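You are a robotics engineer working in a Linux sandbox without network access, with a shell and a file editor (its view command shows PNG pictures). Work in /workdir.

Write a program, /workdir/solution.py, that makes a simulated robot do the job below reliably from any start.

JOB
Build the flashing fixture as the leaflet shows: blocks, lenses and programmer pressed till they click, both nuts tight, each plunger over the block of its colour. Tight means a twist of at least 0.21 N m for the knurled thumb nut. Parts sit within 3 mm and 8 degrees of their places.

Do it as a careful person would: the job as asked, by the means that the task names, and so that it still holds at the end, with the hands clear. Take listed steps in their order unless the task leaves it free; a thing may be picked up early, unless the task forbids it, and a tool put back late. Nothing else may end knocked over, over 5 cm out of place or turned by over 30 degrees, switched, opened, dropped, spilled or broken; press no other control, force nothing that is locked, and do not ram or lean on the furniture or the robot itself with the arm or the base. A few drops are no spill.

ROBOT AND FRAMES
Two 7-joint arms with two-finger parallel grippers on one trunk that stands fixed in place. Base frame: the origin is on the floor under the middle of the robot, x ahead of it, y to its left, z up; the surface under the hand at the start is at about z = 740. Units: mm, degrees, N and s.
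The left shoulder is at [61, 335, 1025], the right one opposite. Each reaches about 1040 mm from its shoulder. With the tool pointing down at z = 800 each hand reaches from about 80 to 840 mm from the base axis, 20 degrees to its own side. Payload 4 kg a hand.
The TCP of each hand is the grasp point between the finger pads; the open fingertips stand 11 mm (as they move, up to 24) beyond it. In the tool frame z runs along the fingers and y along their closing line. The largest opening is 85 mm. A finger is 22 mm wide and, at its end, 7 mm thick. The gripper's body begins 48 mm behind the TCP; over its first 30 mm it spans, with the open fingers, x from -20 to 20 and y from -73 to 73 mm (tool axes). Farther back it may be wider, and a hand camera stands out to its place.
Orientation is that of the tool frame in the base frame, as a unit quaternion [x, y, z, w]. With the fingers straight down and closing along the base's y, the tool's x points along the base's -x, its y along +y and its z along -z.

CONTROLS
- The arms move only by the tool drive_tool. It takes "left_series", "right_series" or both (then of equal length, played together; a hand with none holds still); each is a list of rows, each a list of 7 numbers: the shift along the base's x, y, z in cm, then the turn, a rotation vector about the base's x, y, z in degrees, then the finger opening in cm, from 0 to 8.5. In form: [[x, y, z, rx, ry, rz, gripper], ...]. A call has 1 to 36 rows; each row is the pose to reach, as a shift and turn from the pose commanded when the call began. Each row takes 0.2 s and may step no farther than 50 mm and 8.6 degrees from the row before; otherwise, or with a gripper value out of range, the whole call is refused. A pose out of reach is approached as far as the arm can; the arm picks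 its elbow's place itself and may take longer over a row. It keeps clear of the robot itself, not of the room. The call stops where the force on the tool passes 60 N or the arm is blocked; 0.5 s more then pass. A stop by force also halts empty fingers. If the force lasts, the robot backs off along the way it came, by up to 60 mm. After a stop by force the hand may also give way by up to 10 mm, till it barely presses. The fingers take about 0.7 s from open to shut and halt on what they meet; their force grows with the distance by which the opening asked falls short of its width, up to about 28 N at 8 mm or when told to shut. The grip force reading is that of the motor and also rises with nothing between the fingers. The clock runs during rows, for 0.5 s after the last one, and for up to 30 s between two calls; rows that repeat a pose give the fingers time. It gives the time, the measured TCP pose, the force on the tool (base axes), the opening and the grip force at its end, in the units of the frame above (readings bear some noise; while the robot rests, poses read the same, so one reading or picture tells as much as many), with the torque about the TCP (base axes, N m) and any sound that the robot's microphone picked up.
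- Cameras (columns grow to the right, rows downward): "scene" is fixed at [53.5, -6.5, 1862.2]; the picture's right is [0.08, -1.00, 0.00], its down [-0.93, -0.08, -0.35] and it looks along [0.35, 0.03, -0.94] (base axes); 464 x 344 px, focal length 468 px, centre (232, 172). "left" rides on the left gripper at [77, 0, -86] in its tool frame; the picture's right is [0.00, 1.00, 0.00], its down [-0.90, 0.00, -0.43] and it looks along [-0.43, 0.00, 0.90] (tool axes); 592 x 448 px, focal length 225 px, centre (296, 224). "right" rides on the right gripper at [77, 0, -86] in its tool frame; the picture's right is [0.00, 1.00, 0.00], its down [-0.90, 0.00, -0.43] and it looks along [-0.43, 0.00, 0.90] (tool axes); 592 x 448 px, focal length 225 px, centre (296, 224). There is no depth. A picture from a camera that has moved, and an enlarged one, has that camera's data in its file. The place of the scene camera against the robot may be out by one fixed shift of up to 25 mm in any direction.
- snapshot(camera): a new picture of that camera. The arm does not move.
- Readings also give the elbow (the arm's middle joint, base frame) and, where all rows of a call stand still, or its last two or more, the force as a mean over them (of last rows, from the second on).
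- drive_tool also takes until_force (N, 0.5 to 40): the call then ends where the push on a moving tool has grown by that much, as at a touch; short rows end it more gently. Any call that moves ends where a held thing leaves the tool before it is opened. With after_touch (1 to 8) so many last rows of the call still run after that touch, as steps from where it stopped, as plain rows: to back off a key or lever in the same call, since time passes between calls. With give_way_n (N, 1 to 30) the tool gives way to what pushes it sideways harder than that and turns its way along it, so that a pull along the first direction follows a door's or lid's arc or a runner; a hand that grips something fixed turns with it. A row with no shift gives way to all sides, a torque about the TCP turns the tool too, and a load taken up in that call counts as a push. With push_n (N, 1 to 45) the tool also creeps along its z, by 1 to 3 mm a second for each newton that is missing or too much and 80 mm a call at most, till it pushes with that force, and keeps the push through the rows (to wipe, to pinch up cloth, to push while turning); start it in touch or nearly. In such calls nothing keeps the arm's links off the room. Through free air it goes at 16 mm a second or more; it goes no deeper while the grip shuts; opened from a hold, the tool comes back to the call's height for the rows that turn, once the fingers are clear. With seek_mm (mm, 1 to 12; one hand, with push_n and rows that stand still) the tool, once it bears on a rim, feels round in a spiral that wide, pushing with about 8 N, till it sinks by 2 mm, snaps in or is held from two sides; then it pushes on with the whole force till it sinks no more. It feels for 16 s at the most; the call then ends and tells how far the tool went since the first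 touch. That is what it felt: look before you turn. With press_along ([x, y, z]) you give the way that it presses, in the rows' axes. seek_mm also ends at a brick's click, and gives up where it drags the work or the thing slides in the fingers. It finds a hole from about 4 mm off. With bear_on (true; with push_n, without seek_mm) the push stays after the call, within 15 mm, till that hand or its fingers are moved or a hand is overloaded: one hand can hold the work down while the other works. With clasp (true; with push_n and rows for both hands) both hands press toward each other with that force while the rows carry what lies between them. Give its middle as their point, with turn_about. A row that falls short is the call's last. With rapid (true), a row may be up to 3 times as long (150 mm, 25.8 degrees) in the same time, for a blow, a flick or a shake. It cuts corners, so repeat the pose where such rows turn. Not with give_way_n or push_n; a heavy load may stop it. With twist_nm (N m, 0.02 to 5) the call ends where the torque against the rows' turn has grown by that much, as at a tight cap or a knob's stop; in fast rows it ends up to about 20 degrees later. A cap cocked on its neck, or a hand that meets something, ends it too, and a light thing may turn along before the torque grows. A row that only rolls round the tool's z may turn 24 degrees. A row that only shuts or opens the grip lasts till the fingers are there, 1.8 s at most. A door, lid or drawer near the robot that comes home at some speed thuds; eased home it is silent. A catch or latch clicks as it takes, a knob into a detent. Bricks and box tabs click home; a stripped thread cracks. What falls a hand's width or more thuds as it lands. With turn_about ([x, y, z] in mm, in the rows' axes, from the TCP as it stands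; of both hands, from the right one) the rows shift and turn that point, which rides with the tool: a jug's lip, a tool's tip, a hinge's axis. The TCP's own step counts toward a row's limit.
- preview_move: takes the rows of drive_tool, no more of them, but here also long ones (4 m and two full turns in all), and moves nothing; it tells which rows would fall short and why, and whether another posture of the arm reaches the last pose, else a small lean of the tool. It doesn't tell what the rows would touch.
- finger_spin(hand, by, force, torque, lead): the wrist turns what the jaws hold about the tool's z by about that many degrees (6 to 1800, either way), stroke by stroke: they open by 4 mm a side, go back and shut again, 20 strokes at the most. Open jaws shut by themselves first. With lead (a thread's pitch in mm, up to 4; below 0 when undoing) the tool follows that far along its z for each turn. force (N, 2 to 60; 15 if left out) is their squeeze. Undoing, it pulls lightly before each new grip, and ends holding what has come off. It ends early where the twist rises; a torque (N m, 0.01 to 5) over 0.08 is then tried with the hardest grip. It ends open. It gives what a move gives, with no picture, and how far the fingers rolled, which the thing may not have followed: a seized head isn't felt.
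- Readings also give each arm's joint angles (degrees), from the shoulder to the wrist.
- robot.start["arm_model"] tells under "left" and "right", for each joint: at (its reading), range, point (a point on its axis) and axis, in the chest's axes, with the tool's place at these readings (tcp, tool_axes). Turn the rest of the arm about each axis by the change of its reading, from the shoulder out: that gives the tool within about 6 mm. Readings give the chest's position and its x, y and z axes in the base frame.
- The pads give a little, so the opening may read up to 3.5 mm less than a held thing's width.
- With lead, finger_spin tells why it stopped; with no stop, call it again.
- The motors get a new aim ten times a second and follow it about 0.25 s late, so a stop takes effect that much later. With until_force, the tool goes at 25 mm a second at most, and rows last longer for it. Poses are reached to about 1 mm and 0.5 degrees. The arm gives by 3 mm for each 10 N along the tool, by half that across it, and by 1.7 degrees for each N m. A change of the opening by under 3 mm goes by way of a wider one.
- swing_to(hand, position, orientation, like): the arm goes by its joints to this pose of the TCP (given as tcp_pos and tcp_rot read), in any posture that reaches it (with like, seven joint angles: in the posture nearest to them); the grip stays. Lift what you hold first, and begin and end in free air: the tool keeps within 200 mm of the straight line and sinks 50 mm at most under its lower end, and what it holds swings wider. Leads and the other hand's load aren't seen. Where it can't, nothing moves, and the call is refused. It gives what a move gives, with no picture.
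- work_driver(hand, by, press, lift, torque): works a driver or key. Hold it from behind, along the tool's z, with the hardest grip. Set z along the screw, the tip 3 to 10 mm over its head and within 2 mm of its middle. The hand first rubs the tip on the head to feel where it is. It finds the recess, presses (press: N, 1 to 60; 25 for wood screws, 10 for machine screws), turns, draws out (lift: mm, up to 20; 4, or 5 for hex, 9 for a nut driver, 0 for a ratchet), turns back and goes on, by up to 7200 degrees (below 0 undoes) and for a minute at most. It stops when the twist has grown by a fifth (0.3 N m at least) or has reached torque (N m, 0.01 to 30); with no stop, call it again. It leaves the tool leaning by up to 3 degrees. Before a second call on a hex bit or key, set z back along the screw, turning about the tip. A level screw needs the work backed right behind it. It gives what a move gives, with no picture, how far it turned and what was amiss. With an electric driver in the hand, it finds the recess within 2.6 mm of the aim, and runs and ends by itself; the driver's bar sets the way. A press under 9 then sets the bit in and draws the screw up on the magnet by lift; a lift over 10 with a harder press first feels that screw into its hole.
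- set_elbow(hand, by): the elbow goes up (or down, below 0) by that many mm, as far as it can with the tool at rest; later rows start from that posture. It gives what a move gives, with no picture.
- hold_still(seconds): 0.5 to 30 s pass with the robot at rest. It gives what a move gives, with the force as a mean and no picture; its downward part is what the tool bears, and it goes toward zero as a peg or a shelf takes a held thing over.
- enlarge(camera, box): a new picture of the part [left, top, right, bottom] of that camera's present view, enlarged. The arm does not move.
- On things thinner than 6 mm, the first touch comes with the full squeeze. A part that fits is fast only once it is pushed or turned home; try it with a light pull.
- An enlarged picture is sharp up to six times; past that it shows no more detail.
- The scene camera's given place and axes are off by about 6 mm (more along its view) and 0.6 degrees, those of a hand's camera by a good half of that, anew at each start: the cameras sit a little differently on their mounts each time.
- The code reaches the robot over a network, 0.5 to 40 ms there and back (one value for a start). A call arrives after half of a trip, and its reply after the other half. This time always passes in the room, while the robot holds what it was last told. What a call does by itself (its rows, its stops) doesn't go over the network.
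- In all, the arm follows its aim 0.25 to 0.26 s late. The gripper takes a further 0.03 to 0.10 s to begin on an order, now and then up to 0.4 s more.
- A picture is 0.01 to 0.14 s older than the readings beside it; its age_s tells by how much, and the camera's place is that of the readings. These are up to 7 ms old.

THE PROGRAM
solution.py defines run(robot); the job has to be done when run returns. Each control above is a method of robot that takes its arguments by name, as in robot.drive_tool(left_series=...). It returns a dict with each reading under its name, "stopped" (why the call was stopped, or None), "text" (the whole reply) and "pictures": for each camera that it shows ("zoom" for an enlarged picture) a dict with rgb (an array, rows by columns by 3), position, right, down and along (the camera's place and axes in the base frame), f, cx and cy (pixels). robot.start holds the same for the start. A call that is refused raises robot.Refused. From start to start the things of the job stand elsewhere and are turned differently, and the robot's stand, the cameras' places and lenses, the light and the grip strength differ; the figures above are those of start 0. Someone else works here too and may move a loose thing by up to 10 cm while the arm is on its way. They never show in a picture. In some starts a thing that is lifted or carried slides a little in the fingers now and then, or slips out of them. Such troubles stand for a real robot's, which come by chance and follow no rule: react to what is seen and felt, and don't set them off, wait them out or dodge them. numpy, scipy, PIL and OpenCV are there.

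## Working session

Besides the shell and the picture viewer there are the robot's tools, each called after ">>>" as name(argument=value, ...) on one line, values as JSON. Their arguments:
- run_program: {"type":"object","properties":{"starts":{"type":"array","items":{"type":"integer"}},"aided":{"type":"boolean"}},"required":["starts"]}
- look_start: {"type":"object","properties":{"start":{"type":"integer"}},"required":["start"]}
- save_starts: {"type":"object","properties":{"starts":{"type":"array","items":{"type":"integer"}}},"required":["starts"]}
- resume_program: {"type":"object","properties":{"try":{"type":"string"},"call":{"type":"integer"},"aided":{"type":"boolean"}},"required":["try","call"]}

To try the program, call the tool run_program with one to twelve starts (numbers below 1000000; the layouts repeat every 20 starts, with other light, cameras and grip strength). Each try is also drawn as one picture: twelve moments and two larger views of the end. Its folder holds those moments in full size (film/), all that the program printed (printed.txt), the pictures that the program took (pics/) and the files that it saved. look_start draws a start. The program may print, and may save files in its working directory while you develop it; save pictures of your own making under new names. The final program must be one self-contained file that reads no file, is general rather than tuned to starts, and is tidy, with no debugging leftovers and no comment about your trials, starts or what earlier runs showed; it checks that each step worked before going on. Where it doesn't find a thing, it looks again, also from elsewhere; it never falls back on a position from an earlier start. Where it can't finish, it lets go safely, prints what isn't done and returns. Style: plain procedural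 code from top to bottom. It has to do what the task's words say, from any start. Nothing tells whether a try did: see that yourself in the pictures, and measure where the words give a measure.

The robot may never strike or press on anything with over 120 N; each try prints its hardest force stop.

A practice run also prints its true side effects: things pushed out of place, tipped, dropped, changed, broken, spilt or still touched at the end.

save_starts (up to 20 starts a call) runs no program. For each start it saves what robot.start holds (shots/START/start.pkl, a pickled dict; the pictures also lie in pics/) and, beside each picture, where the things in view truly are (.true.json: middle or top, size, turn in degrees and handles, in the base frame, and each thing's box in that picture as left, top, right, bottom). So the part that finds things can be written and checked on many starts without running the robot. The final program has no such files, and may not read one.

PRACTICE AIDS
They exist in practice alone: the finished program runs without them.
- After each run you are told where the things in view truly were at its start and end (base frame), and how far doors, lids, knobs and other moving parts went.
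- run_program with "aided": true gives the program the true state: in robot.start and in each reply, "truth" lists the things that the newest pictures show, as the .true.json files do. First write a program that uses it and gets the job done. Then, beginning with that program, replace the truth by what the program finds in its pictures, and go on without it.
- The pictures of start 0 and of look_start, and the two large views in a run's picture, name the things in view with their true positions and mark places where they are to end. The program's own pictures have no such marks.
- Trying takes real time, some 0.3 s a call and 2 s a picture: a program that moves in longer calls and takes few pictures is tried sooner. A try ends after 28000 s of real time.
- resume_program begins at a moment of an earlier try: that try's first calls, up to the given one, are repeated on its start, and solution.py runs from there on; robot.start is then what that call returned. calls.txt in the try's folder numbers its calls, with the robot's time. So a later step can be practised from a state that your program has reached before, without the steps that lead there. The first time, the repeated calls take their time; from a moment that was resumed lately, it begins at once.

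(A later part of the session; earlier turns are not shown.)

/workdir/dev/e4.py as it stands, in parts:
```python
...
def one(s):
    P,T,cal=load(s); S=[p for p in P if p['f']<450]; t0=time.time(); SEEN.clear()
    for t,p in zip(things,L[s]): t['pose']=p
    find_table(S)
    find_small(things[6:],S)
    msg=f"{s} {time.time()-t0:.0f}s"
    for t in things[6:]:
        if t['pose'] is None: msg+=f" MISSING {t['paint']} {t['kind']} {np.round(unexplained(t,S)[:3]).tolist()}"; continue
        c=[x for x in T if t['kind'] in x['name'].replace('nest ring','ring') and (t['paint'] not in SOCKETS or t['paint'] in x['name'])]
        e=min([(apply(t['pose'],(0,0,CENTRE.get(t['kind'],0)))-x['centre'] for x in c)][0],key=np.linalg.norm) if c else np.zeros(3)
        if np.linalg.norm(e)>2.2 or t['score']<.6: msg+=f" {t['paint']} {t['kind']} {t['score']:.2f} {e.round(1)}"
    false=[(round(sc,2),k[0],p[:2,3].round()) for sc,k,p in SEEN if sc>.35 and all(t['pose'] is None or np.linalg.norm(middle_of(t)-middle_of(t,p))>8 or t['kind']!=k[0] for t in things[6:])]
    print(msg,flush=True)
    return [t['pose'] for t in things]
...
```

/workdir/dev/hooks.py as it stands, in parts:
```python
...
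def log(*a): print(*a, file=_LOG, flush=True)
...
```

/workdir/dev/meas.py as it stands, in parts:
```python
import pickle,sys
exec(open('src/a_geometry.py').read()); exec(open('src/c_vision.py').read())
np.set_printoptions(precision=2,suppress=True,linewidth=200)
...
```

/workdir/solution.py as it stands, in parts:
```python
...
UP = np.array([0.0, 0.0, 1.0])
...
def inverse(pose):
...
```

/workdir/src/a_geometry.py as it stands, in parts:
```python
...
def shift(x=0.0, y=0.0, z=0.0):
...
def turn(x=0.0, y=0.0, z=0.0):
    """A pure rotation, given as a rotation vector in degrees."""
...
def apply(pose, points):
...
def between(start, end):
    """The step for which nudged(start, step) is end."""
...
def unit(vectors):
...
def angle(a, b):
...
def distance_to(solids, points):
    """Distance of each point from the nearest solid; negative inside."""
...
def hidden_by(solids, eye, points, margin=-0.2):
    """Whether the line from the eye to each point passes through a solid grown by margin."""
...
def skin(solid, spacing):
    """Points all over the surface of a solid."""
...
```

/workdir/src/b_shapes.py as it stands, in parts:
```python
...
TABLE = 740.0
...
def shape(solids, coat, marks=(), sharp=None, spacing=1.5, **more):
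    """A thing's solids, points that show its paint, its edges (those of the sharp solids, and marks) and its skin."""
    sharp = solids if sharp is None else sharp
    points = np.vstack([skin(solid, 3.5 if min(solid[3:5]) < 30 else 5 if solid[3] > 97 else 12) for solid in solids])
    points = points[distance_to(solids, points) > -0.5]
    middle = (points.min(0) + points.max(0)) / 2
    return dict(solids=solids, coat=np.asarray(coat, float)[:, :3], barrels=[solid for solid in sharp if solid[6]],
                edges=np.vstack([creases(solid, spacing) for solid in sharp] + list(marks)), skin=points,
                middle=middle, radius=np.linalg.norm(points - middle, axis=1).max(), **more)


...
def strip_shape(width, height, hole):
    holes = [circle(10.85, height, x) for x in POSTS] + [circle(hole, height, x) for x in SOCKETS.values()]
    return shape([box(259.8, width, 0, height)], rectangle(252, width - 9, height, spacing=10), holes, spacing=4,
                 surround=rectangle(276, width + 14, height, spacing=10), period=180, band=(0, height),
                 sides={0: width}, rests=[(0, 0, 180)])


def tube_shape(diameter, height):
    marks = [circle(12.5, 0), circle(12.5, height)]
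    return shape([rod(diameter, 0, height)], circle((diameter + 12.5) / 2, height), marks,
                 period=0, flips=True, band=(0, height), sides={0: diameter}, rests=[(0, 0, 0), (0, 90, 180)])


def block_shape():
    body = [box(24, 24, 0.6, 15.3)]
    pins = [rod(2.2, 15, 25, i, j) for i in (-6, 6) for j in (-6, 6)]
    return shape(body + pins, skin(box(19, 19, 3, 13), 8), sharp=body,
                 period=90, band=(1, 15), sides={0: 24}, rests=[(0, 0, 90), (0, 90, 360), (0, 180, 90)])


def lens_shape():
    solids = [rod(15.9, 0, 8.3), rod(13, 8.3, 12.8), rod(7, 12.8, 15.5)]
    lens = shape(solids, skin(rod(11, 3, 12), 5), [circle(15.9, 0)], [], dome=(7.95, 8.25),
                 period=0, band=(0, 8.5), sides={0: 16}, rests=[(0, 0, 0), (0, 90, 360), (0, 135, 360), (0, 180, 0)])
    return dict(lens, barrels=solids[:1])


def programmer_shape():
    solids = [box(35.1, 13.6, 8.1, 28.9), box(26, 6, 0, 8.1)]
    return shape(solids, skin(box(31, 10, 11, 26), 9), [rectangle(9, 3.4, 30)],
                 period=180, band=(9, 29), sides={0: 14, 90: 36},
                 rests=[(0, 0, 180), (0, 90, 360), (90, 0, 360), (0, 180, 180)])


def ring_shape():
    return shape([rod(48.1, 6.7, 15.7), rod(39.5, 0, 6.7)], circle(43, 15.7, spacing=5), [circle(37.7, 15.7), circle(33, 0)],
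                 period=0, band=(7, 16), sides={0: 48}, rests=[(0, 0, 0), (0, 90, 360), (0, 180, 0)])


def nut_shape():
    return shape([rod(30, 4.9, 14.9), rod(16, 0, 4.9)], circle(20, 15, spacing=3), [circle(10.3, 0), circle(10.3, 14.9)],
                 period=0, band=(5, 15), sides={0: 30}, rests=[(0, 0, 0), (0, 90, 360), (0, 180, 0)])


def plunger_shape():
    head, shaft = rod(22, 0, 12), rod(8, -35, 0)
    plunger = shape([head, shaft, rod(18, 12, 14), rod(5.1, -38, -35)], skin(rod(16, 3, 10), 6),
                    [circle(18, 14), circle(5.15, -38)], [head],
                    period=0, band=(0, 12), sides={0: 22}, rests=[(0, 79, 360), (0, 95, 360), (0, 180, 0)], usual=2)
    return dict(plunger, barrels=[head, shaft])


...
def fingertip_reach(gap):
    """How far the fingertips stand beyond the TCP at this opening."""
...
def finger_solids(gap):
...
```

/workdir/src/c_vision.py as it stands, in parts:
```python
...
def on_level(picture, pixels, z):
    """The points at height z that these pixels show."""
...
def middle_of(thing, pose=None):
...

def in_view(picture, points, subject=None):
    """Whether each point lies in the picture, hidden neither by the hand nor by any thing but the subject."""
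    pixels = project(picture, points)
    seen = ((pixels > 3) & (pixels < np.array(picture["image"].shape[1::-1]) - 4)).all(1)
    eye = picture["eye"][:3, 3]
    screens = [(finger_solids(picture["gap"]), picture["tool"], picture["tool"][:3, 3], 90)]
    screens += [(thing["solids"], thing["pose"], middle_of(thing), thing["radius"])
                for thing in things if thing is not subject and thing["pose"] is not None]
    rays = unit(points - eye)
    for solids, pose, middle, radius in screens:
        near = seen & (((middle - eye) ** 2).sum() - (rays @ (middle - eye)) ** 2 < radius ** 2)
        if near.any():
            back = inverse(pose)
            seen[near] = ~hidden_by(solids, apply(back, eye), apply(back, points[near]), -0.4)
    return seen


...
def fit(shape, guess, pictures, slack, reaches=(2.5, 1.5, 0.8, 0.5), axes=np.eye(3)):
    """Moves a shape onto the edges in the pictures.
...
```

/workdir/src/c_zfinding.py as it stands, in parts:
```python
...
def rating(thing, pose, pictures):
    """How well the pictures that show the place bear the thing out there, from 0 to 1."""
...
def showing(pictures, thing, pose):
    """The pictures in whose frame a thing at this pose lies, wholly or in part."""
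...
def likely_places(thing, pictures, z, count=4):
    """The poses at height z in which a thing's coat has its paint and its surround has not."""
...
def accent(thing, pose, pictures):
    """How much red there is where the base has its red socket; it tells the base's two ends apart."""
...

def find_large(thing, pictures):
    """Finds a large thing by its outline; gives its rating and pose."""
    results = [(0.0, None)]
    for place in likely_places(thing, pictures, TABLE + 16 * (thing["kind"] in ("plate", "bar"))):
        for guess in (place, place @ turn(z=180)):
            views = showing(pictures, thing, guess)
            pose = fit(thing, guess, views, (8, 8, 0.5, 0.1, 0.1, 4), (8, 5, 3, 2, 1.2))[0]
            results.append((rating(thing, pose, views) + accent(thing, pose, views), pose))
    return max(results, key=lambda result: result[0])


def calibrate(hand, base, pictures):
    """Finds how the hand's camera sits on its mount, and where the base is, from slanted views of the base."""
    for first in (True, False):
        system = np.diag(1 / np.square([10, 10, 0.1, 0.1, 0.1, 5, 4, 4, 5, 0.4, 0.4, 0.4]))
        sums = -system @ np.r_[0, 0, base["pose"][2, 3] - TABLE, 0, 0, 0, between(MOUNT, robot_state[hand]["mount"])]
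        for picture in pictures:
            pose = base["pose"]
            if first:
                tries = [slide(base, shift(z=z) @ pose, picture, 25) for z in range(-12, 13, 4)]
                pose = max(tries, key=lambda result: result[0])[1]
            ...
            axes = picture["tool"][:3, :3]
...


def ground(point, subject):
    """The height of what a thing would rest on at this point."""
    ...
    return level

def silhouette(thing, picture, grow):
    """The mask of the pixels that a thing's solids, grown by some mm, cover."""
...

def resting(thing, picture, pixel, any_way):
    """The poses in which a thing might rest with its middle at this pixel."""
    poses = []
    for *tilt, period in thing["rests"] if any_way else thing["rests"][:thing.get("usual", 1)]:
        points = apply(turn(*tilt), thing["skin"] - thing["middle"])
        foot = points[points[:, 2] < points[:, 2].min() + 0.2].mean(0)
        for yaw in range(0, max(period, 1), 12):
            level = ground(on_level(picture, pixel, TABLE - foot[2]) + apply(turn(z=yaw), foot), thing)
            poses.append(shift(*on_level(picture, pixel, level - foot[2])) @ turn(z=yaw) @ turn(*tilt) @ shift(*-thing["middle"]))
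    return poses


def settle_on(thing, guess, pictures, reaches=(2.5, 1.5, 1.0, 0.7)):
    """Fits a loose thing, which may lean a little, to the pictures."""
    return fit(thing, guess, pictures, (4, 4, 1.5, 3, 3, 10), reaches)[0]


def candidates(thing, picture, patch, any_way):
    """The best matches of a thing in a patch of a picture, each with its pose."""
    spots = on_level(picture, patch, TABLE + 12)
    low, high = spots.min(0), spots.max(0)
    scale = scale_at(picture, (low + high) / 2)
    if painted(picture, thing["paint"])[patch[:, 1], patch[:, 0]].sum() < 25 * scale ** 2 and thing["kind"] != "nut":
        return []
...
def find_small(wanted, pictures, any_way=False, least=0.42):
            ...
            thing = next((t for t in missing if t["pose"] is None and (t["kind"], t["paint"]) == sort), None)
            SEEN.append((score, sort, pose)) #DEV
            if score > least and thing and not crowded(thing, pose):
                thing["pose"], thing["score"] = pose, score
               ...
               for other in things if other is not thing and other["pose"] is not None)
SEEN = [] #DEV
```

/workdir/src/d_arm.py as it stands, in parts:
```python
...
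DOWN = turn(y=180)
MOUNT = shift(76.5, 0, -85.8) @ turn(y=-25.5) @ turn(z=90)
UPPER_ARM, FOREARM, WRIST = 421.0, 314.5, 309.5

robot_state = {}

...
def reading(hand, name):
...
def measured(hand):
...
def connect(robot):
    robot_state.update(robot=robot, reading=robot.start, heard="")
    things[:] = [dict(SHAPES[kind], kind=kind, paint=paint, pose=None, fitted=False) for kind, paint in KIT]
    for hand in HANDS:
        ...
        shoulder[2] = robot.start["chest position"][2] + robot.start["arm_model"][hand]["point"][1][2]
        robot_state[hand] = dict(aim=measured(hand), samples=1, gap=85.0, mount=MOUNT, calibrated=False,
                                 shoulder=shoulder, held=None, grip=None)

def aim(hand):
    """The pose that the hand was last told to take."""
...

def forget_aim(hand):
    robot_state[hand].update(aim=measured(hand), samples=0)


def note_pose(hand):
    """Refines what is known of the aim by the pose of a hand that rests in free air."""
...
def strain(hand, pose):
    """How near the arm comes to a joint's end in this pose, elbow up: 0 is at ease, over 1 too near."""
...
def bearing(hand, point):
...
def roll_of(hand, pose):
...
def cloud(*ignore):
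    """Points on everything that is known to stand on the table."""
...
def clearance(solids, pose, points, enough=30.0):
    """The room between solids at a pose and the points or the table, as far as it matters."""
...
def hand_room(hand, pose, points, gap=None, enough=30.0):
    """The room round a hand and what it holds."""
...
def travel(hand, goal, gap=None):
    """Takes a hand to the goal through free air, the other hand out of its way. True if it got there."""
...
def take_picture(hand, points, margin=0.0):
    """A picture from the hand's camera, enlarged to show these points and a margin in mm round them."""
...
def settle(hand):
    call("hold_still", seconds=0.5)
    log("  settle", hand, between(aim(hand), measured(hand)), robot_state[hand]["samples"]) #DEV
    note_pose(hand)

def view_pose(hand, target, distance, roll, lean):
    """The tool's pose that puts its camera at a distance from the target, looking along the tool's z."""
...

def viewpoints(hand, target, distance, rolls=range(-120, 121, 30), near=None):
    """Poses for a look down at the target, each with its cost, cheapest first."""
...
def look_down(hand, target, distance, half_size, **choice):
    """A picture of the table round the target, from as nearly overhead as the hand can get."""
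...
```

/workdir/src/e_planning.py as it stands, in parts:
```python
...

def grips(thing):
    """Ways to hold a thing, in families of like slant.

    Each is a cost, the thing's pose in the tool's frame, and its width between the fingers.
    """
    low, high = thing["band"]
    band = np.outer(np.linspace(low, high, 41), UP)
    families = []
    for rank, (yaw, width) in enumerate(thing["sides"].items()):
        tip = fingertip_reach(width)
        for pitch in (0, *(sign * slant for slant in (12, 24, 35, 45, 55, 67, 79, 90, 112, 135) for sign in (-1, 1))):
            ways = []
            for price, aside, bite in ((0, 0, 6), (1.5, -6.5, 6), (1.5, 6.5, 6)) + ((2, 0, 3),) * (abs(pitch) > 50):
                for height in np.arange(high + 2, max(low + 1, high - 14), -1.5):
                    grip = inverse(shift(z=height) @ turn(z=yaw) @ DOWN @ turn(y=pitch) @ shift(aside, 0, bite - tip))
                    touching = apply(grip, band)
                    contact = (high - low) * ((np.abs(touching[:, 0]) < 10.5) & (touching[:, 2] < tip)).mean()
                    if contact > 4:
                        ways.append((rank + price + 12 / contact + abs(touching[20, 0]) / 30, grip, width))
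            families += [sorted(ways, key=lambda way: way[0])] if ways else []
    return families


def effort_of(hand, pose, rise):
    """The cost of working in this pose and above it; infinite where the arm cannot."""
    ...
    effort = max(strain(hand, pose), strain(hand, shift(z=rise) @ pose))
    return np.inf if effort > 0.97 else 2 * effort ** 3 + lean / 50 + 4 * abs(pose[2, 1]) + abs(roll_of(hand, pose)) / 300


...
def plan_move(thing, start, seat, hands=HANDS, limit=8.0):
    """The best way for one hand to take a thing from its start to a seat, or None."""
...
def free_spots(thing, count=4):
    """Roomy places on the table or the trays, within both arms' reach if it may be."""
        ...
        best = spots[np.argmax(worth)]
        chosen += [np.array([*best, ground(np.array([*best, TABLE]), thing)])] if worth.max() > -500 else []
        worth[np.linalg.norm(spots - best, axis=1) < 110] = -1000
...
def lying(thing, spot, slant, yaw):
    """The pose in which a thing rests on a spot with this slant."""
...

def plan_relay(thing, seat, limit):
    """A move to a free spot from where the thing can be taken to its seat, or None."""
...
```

```bash
cd /workdir; cp -r src /workdir/dev/src_old1; python3 - <<'E'
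import re
def sub(path, pairs):
    s=open(path).read()
    for a,b in pairs:
        assert s.count(a)==1,(path,a,s.count(a))
        s=s.replace(a,b)
    open(path,'w').write(s)
sub('src/b_shapes.py',[
('''    """A thing's solids, points that show its paint, its edges (those of the sharp solids, and marks) and its skin."""
''','''    """A thing's solids, points that show its paint, its edges (those of the sharp solids, and marks) and its skin.

    A part also has its period (the turn after which it looks the same; 0 if it is round), its holds (the turn,
    width, foot and top of each place where the fingers may grip) and its rests (the tilts about x and y in
    which it can lie, the usual one first, each with its period).
    """
'''),
('''period=180, band=(0, height),
                 sides={0: width}, rests=[(0, 0, 180)])''','''period=180,
                 holds=[(0, width, 0, height)], rests=[(0, 0, 180)], flips=True)'''),
('band=(0, height), sides={0: diameter}','holds=[(0, diameter, 0, height)]'),
('band=(1, 15), sides={0: 24}','holds=[(0, 24, 1, 15)]'),
('band=(0, 8.5), sides={0: 16}','holds=[(0, 16, 0, 8.5)]'),
('band=(9, 29), sides={0: 14, 90: 36}','holds=[(0, 14, 9, 29), (90, 36, 9, 29)]'),
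('band=(7, 16), sides={0: 48}','holds=[(0, 48, 7, 16)]'),
('band=(5, 15), sides={0: 30}','holds=[(0, 30, 5, 15)]'),
('''period=0, band=(0, 12), sides={0: 22}, rests=[(0, 79, 360), (0, 95, 360), (0, 180, 0)], usual=2)''',
 '''period=0, holds=[(0, 22, 0, 12), (0, 8, -34, -10)],
                    rests=[(0, 79, 360), (0, 94, 360), (0, 108, 360), (0, 180, 0)], usual=2)'''),
])
sub('src/c_vision.py',[
('''    eye = picture["eye"][:3, 3]
    screens = [(finger_solids(picture["gap"]), picture["tool"], picture["tool"][:3, 3], 90)]
    screens += [(thing["solids"], thing["pose"], middle_of(thing), thing["radius"])
                for thing in things if thing is not subject and thing["pose"] is not None]
    rays = unit(points - eye)
    for solids, pose, middle, radius in screens:
        near = seen & (((middle - eye) ** 2).sum() - (rays @ (middle - eye)) ** 2 < radius ** 2)
        if near.any():
            back = inverse(pose)
            seen[near] = ~hidden_by(solids, apply(back, eye), apply(back, points[near]), -0.4)
    return seen
''','''    fingers = (finger_solids(picture["gap"]), picture["tool"], picture["tool"][:3, 3], 90)
    seen[seen] = in_sight(picture["eye"][:3, 3], points[seen], subject, [fingers])
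    return seen
'''),
('''def in_view(picture, points, subject=None):''','''def in_sight(eye, points, subject, screens=()):
    """Whether each point can be seen from the eye, past the screens and all things but the subject."""
    screens = [*screens] + [(thing["solids"], thing["pose"], middle_of(thing), thing["radius"])
                            for thing in things if thing is not subject and thing["pose"] is not None]
    seen, rays = np.ones(len(points), bool), unit(points - eye)
    for solids, pose, middle, radius in screens:
        near = seen & (((middle - eye) ** 2).sum() - (rays @ (middle - eye)) ** 2 < radius ** 2)
        if near.any():
            back = inverse(pose)
            seen[near] = ~hidden_by(solids, apply(back, eye), apply(back, points[near]), -0.4)
    return seen


def in_view(picture, points, subject=None):'''),
])
s=open('src/c_zfinding.py').read()
a=s.index('def ground('); b=s.index('def silhouette(')
s=s[:a]+'''def ground(points, subject, least_width=0):
    """The height of the flat top that lies next below each point."""
    level = np.full(len(points), TABLE)
    for thing in things:
        if thing is not subject and thing["pose"] is not None and "surround" in thing:
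            local = apply(inverse(thing["pose"]), points)
            for solid in thing["solids"]:
                top = thing["pose"][2, 3] + solid[2] + solid[5]
                if 2 * min(solid[3:5]) >= least_width:
                    over = (np.abs(local[:, :2] - solid[:2]) < solid[3:5]).all(1) & (points[:, 2] > top - 3)
                    level[over] = np.maximum(level[over], top)
    return level


def tilt_of(pose):
    return angle(pose[:3, 2], UP)


def grounded(thing, pose):
    """The pose set exactly on what is below it and in one of the thing's rests, where it is nearly so."""
    for *tilt, _ in thing["rests"]:
        wanted = tilt_of(turn(*tilt))
        if wanted in (0, 180) and abs(tilt_of(pose) - wanted) < 3.5:
            axis = UP * np.sign(pose[2, 2])
            levelled = turn(*unit(np.cross(pose[:3, 2], axis)) * angle(pose[:3, 2], axis))
            pose = shift(*middle_of(thing, pose)) @ levelled @ shift(*-middle_of(thing, pose)) @ pose
    points = apply(pose, thing["skin"])
    space = (points[:, 2] - ground(points, thing, 8)).min() - max(thing["skin"][:, 2].min(), 0) * (pose[2, 2] > 0.99)
    return shift(z=-space) @ pose if abs(space) < 2.5 else pose


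'''+s[b:]
a=s.index('def resting('); b=s.index('def candidates(')
s=s[:a]+'''def resting(thing, picture, pixel, any_way):
    """The poses in which a thing might rest with its middle at this pixel."""
    poses, heights = [], TABLE + np.arange(0, 104, 2.0)
    for *tilt, period in thing["rests"] if any_way else thing["rests"][:thing.get("usual", 1)]:
        points = apply(turn(*tilt), thing["skin"] - thing["middle"])
        foot = points[points[:, 2] < points[:, 2].min() + 0.2].mean(0)
        middles = on_level(picture, pixel, heights[:, None] - foot[2])
        for yaw in range(0, max(period, 1), 12):
            levels = ground(middles + apply(turn(z=yaw), foot), thing, 20)
            for level in np.unique(levels[np.abs(levels - heights) < 1.5].round())[-2:]:
                place = on_level(picture, pixel, level - foot[2])
                poses.append(shift(*place) @ turn(z=yaw) @ turn(*tilt) @ shift(*-thing["middle"]))
    return poses


def settle_on(thing, guess, pictures):
    """Fits a loose thing, which may lean a little, to the pictures."""
    pose = grounded(thing, fit(thing, guess, pictures, (4, 4, 1.5, 3, 3, 10), (2.5, 1.5, 1.0, 0.7))[0])
    lean = 0.05 if abs(pose[2, 2]) > 0.9999 else 1.0
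    return fit(thing, pose, pictures, (2, 2, 0.1, lean, lean, 4), (0.8, 0.5))[0]


'''+s[b:]
a=s.index('def find_large('); b=s.index('def calibrate(')
s=s[:a]+'''def find_large(thing, pictures, least):
    """Looks for a large thing by its outline, and notes its pose if the pictures bear it out."""
    results = [(0.0, None)]
    for z in (16, 8, 0) if "holds" in thing else (0,):
        for place in likely_places(thing, pictures, TABLE + z) if max(score for score, _ in results) < 0.7 else ():
            for guess in (place, place @ turn(z=180)):
                views = showing(pictures, thing, guess)
                slack = (8, 8, 4, 3, 2, 4) if "holds" in thing else (8, 8, 0.5, 0.1, 0.1, 4)
                pose = fit(thing, guess, views, slack, (8, 5, 3, 2, 1.2))[0]
                results.append((rating(thing, pose, views) * (1 + accent(thing, pose, views)), pose))
    score, pose = max(results, key=lambda result: result[0])
    if score > least:
        thing.update(pose=pose, score=score)


'''+s[b:]
open('src/c_zfinding.py','w').write(s)
sub('src/c_zfinding.py',[('''            SEEN.append((score, sort, pose)) #DEV
''',''),('SEEN = [] #DEV\n','')])
E
sed -i 's/SEEN.clear()/pass/; /false=\[/d' dev/e4.py
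python3 - <<'E'
s=open('/workdir/src/e_planning.py').read()
a=s.index('def grips('); b=s.index('def effort_of(')
s=s[:a]+'''def grips(thing):
    """Ways to hold a thing, in families of like slant.

    Each is a cost, the thing's pose in the tool's frame, and its width between the fingers.
    """
    families = []
    for rank, (yaw, width, low, high) in enumerate(thing["holds"]):
        band, tip = np.outer(np.linspace(low, high, 41), UP), fingertip_reach(width)
        for pitch in (0, *(sign * slant for slant in (12, 24, 35, 45, 55, 67, 79, 90, 112, 135) for sign in (-1, 1))):
            ways = []
            for price, aside, bite in ((0, 0, 6), (1.5, -6.5, 6), (1.5, 6.5, 6)) + ((2, 0, 3),) * (abs(pitch) > 50):
                for height in np.arange(high + 2, max(low + 1, high - 14), -1.5):
                    grip = inverse(shift(z=height) @ turn(z=yaw) @ DOWN @ turn(y=pitch) @ shift(aside, 0, bite - tip))
                    touching = apply(grip, band)
                    contact = (high - low) * ((np.abs(touching[:, 0]) < 10.5) & (touching[:, 2] < tip)).mean()
                    if contact > 4 and clearance(finger_solids(width + 1), turn(z=0) @ shift(z=2 * TABLE),
                                                 apply(shift(z=2 * TABLE) @ grip, thing["skin"]), 1) > 0:
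                        ways.append((rank + price + 12 / contact + abs(touching[20, 0]) / 30, grip, width))
            families += [sorted(ways, key=lambda way: way[0])] if ways else []
    return families


'''+s[b:]
s=s.replace('''                    if contact > 4 and clearance(finger_solids(width + 1), turn(z=0) @ shift(z=2 * TABLE),
                                                 apply(shift(z=2 * TABLE) @ grip, thing["skin"]), 1) > 0:
''','''                    if contact > 4 and distance_to(fingers, apply(grip, thing["skin"])).min() > 0:
''').replace('''        band, tip = np.outer(np.linspace(low, high, 41), UP), fingertip_reach(width)
''','''        band, tip, fingers = np.outer(np.linspace(low, high, 41), UP), fingertip_reach(width), finger_solids(width + 1)
''')
s=s.replace('''    return np.inf if effort > 0.97 else 2 * effort ** 3 + lean / 50 + 4 * abs(pose[2, 1]) + abs(roll_of(hand, pose)) / 300
''','''    if effort > 0.97:
        return np.inf
    failures = sum(np.abs(between(pose, failed)).max() < 20 for failed in robot_state[hand]["failed"])
    return 2 * effort ** 3 + lean / 50 + 4 * abs(pose[2, 1]) + abs(roll_of(hand, pose)) / 300 + 1.5 * failures
''')
s=s.replace('''ground(np.array([*best, TABLE]), thing)])]''','''*ground(np.array([[*best, TABLE + 5]]), thing)])]''')
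a=s.index('def plan_relay(')
s=s[:a]+'''def resting_place(pose):
    return dict(pose=pose, depth=20, slide=0, way="rest")


def plan_relay(thing, seat):
    """A move to a free spot from where the thing can be taken to its seat or, failing that, be righted; or None."""
    spots = free_spots(thing)
    for rank, (*tilt, period) in enumerate(thing["rests"]):
        slant = turn(*tilt)
        if rank and not 60 < tilt_of(slant) < min(100, tilt_of(thing["pose"]) - 45):
            continue
        for spot in spots:
            plans = []
            for yaw in (180, 120, -120, 60, -60, 0) if tilt_of(slant) else (90,):
                pose = lying(thing, spot, slant, yaw)
                onward = dict(cost=0) if rank else plan_move(thing, pose, seat, limit=7)
                first = onward and plan_move(thing, thing["pose"], resting_place(pose), limit=14)
                plans += [dict(first, cost=onward["cost"] + first["cost"] / 2)] if first else []
            if plans:
                return min(plans, key=lambda plan: plan["cost"])
    return None
'''
open('/workdir/src/e_planning.py','w').write(s)

s=open('/workdir/src/d_arm.py').read()
s=s.replace('''mount=MOUNT, calibrated=False,
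                                 shoulder=shoulder, held=None, grip=None)''','''mount=MOUNT, shoulder=shoulder,
                                 held=None, grip=None, failed=[])''')
s=s.replace('''pose=None, fitted=False) for kind''','''pose=None, fitted=False, sure=False, places=[])
                 for kind''')
s=s.replace('''def forget_aim(hand):
    robot_state[hand].update(aim=measured(hand), samples=0)
''','''def forget_aim(hand):
    """Takes the aim from the readings; the hand stands off it by what the arm gives under the force."""
    pose = measured(hand)
    robot_state[hand].update(aim=pose @ shift(*-GIVE * (reading(hand, "force") @ pose[:3, :3])), samples=0)
''')
s=s.replace('''UPPER_ARM, FOREARM, WRIST = 421.0, 314.5, 309.5
''','''UPPER_ARM, FOREARM, WRIST = 421.0, 314.5, 309.5
GIVE = np.array([0.15, 0.15, 0.3])
''')
a=s.index('def viewpoints(')
s=s[:a]+'''def look_down(hand, target, distance, half_size, square=False):
    """A picture of the table round the target, from as nearly overhead as the hand can get; or None.

    If square, the picture's sides run along the table's.
    """
    points, outward = cloud(robot_state[hand]["held"]), turn(z=bearing(hand, target))[:3, 1]
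    views = []
    for slant in (0, 10, 20) if square else (0, 10, 20, 30, 42, -12, -25):
        for roll in [-bearing(hand, target)] if square else range(-120, 121, 30):
            pose = view_pose(hand, target, distance, roll, -slant * outward)
            if strain(hand, pose) < 0.9:
                views.append((abs(slant) / 10 + strain(hand, pose) + abs(roll - roll_of(hand, aim(hand))) / 150, pose))
    free = (pose for _, pose in sorted(views, key=lambda view: view[0]) if hand_room(hand, pose, points) > 22)
    for _, pose in zip(range(3), free):
        if travel(hand, pose):
            settle(hand)
            corners = np.array([(i, j, 0) for i in (-1, 1) for j in (-1, 1)]) * (0.72 * half_size, half_size, 0)
            return take_picture(hand, target + corners @ pose[:3, :3].T)
    return None


def look_round(hand, target, distance, margin, count, subject=None):
    """Pictures of a place, one from overhead and the others from the slants that differ most."""
    points, outward = cloud(robot_state[hand]["held"]), turn(z=bearing(hand, target))[:3, :3]
    poses = [view_pose(hand, target, distance, roll, outward @ (x, y, 0))
             for x in (-25, 0, 25) for y in (-32, -12, 0, 18) for roll in (-60, 0, 60)]
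    poses = [pose for pose in poses if strain(hand, pose) < 0.85 and hand_room(hand, pose, points) > 22
             and in_sight(apply(pose, MOUNT[:3, 3]), target[None] + 6 * UP, subject)[0]]
    pictures = []
    while poses and len(pictures) < count:
        worth = [min([angle(pose[:3, 2], seen["tool"][:3, 2]) + count / 12 * angle(pose[:3, 1], seen["tool"][:3, 1])
                      for seen in pictures] or [-angle(pose[:3, 2], -UP)]) - 12 * strain(hand, pose)
                 - np.linalg.norm(between(aim(hand), pose)[3:]) / 5 for pose in poses]
        if travel(hand, poses.pop(int(np.argmax(worth)))):
            settle(hand)
            pictures.append(take_picture(hand, target, margin))
    return pictures
'''
s=s.replace('''    log("  settle", hand, between(aim(hand), measured(hand)), robot_state[hand]["samples"]) #DEV
''','')
open('/workdir/src/d_arm.py','w').write(s)
E
grep -n "bare_picture" src/*.py
```

```text
src/d_arm.py:270:def bare_picture(hand, tool):
src/d_arm.py:277:    view = bare_picture(hand, tool)
```

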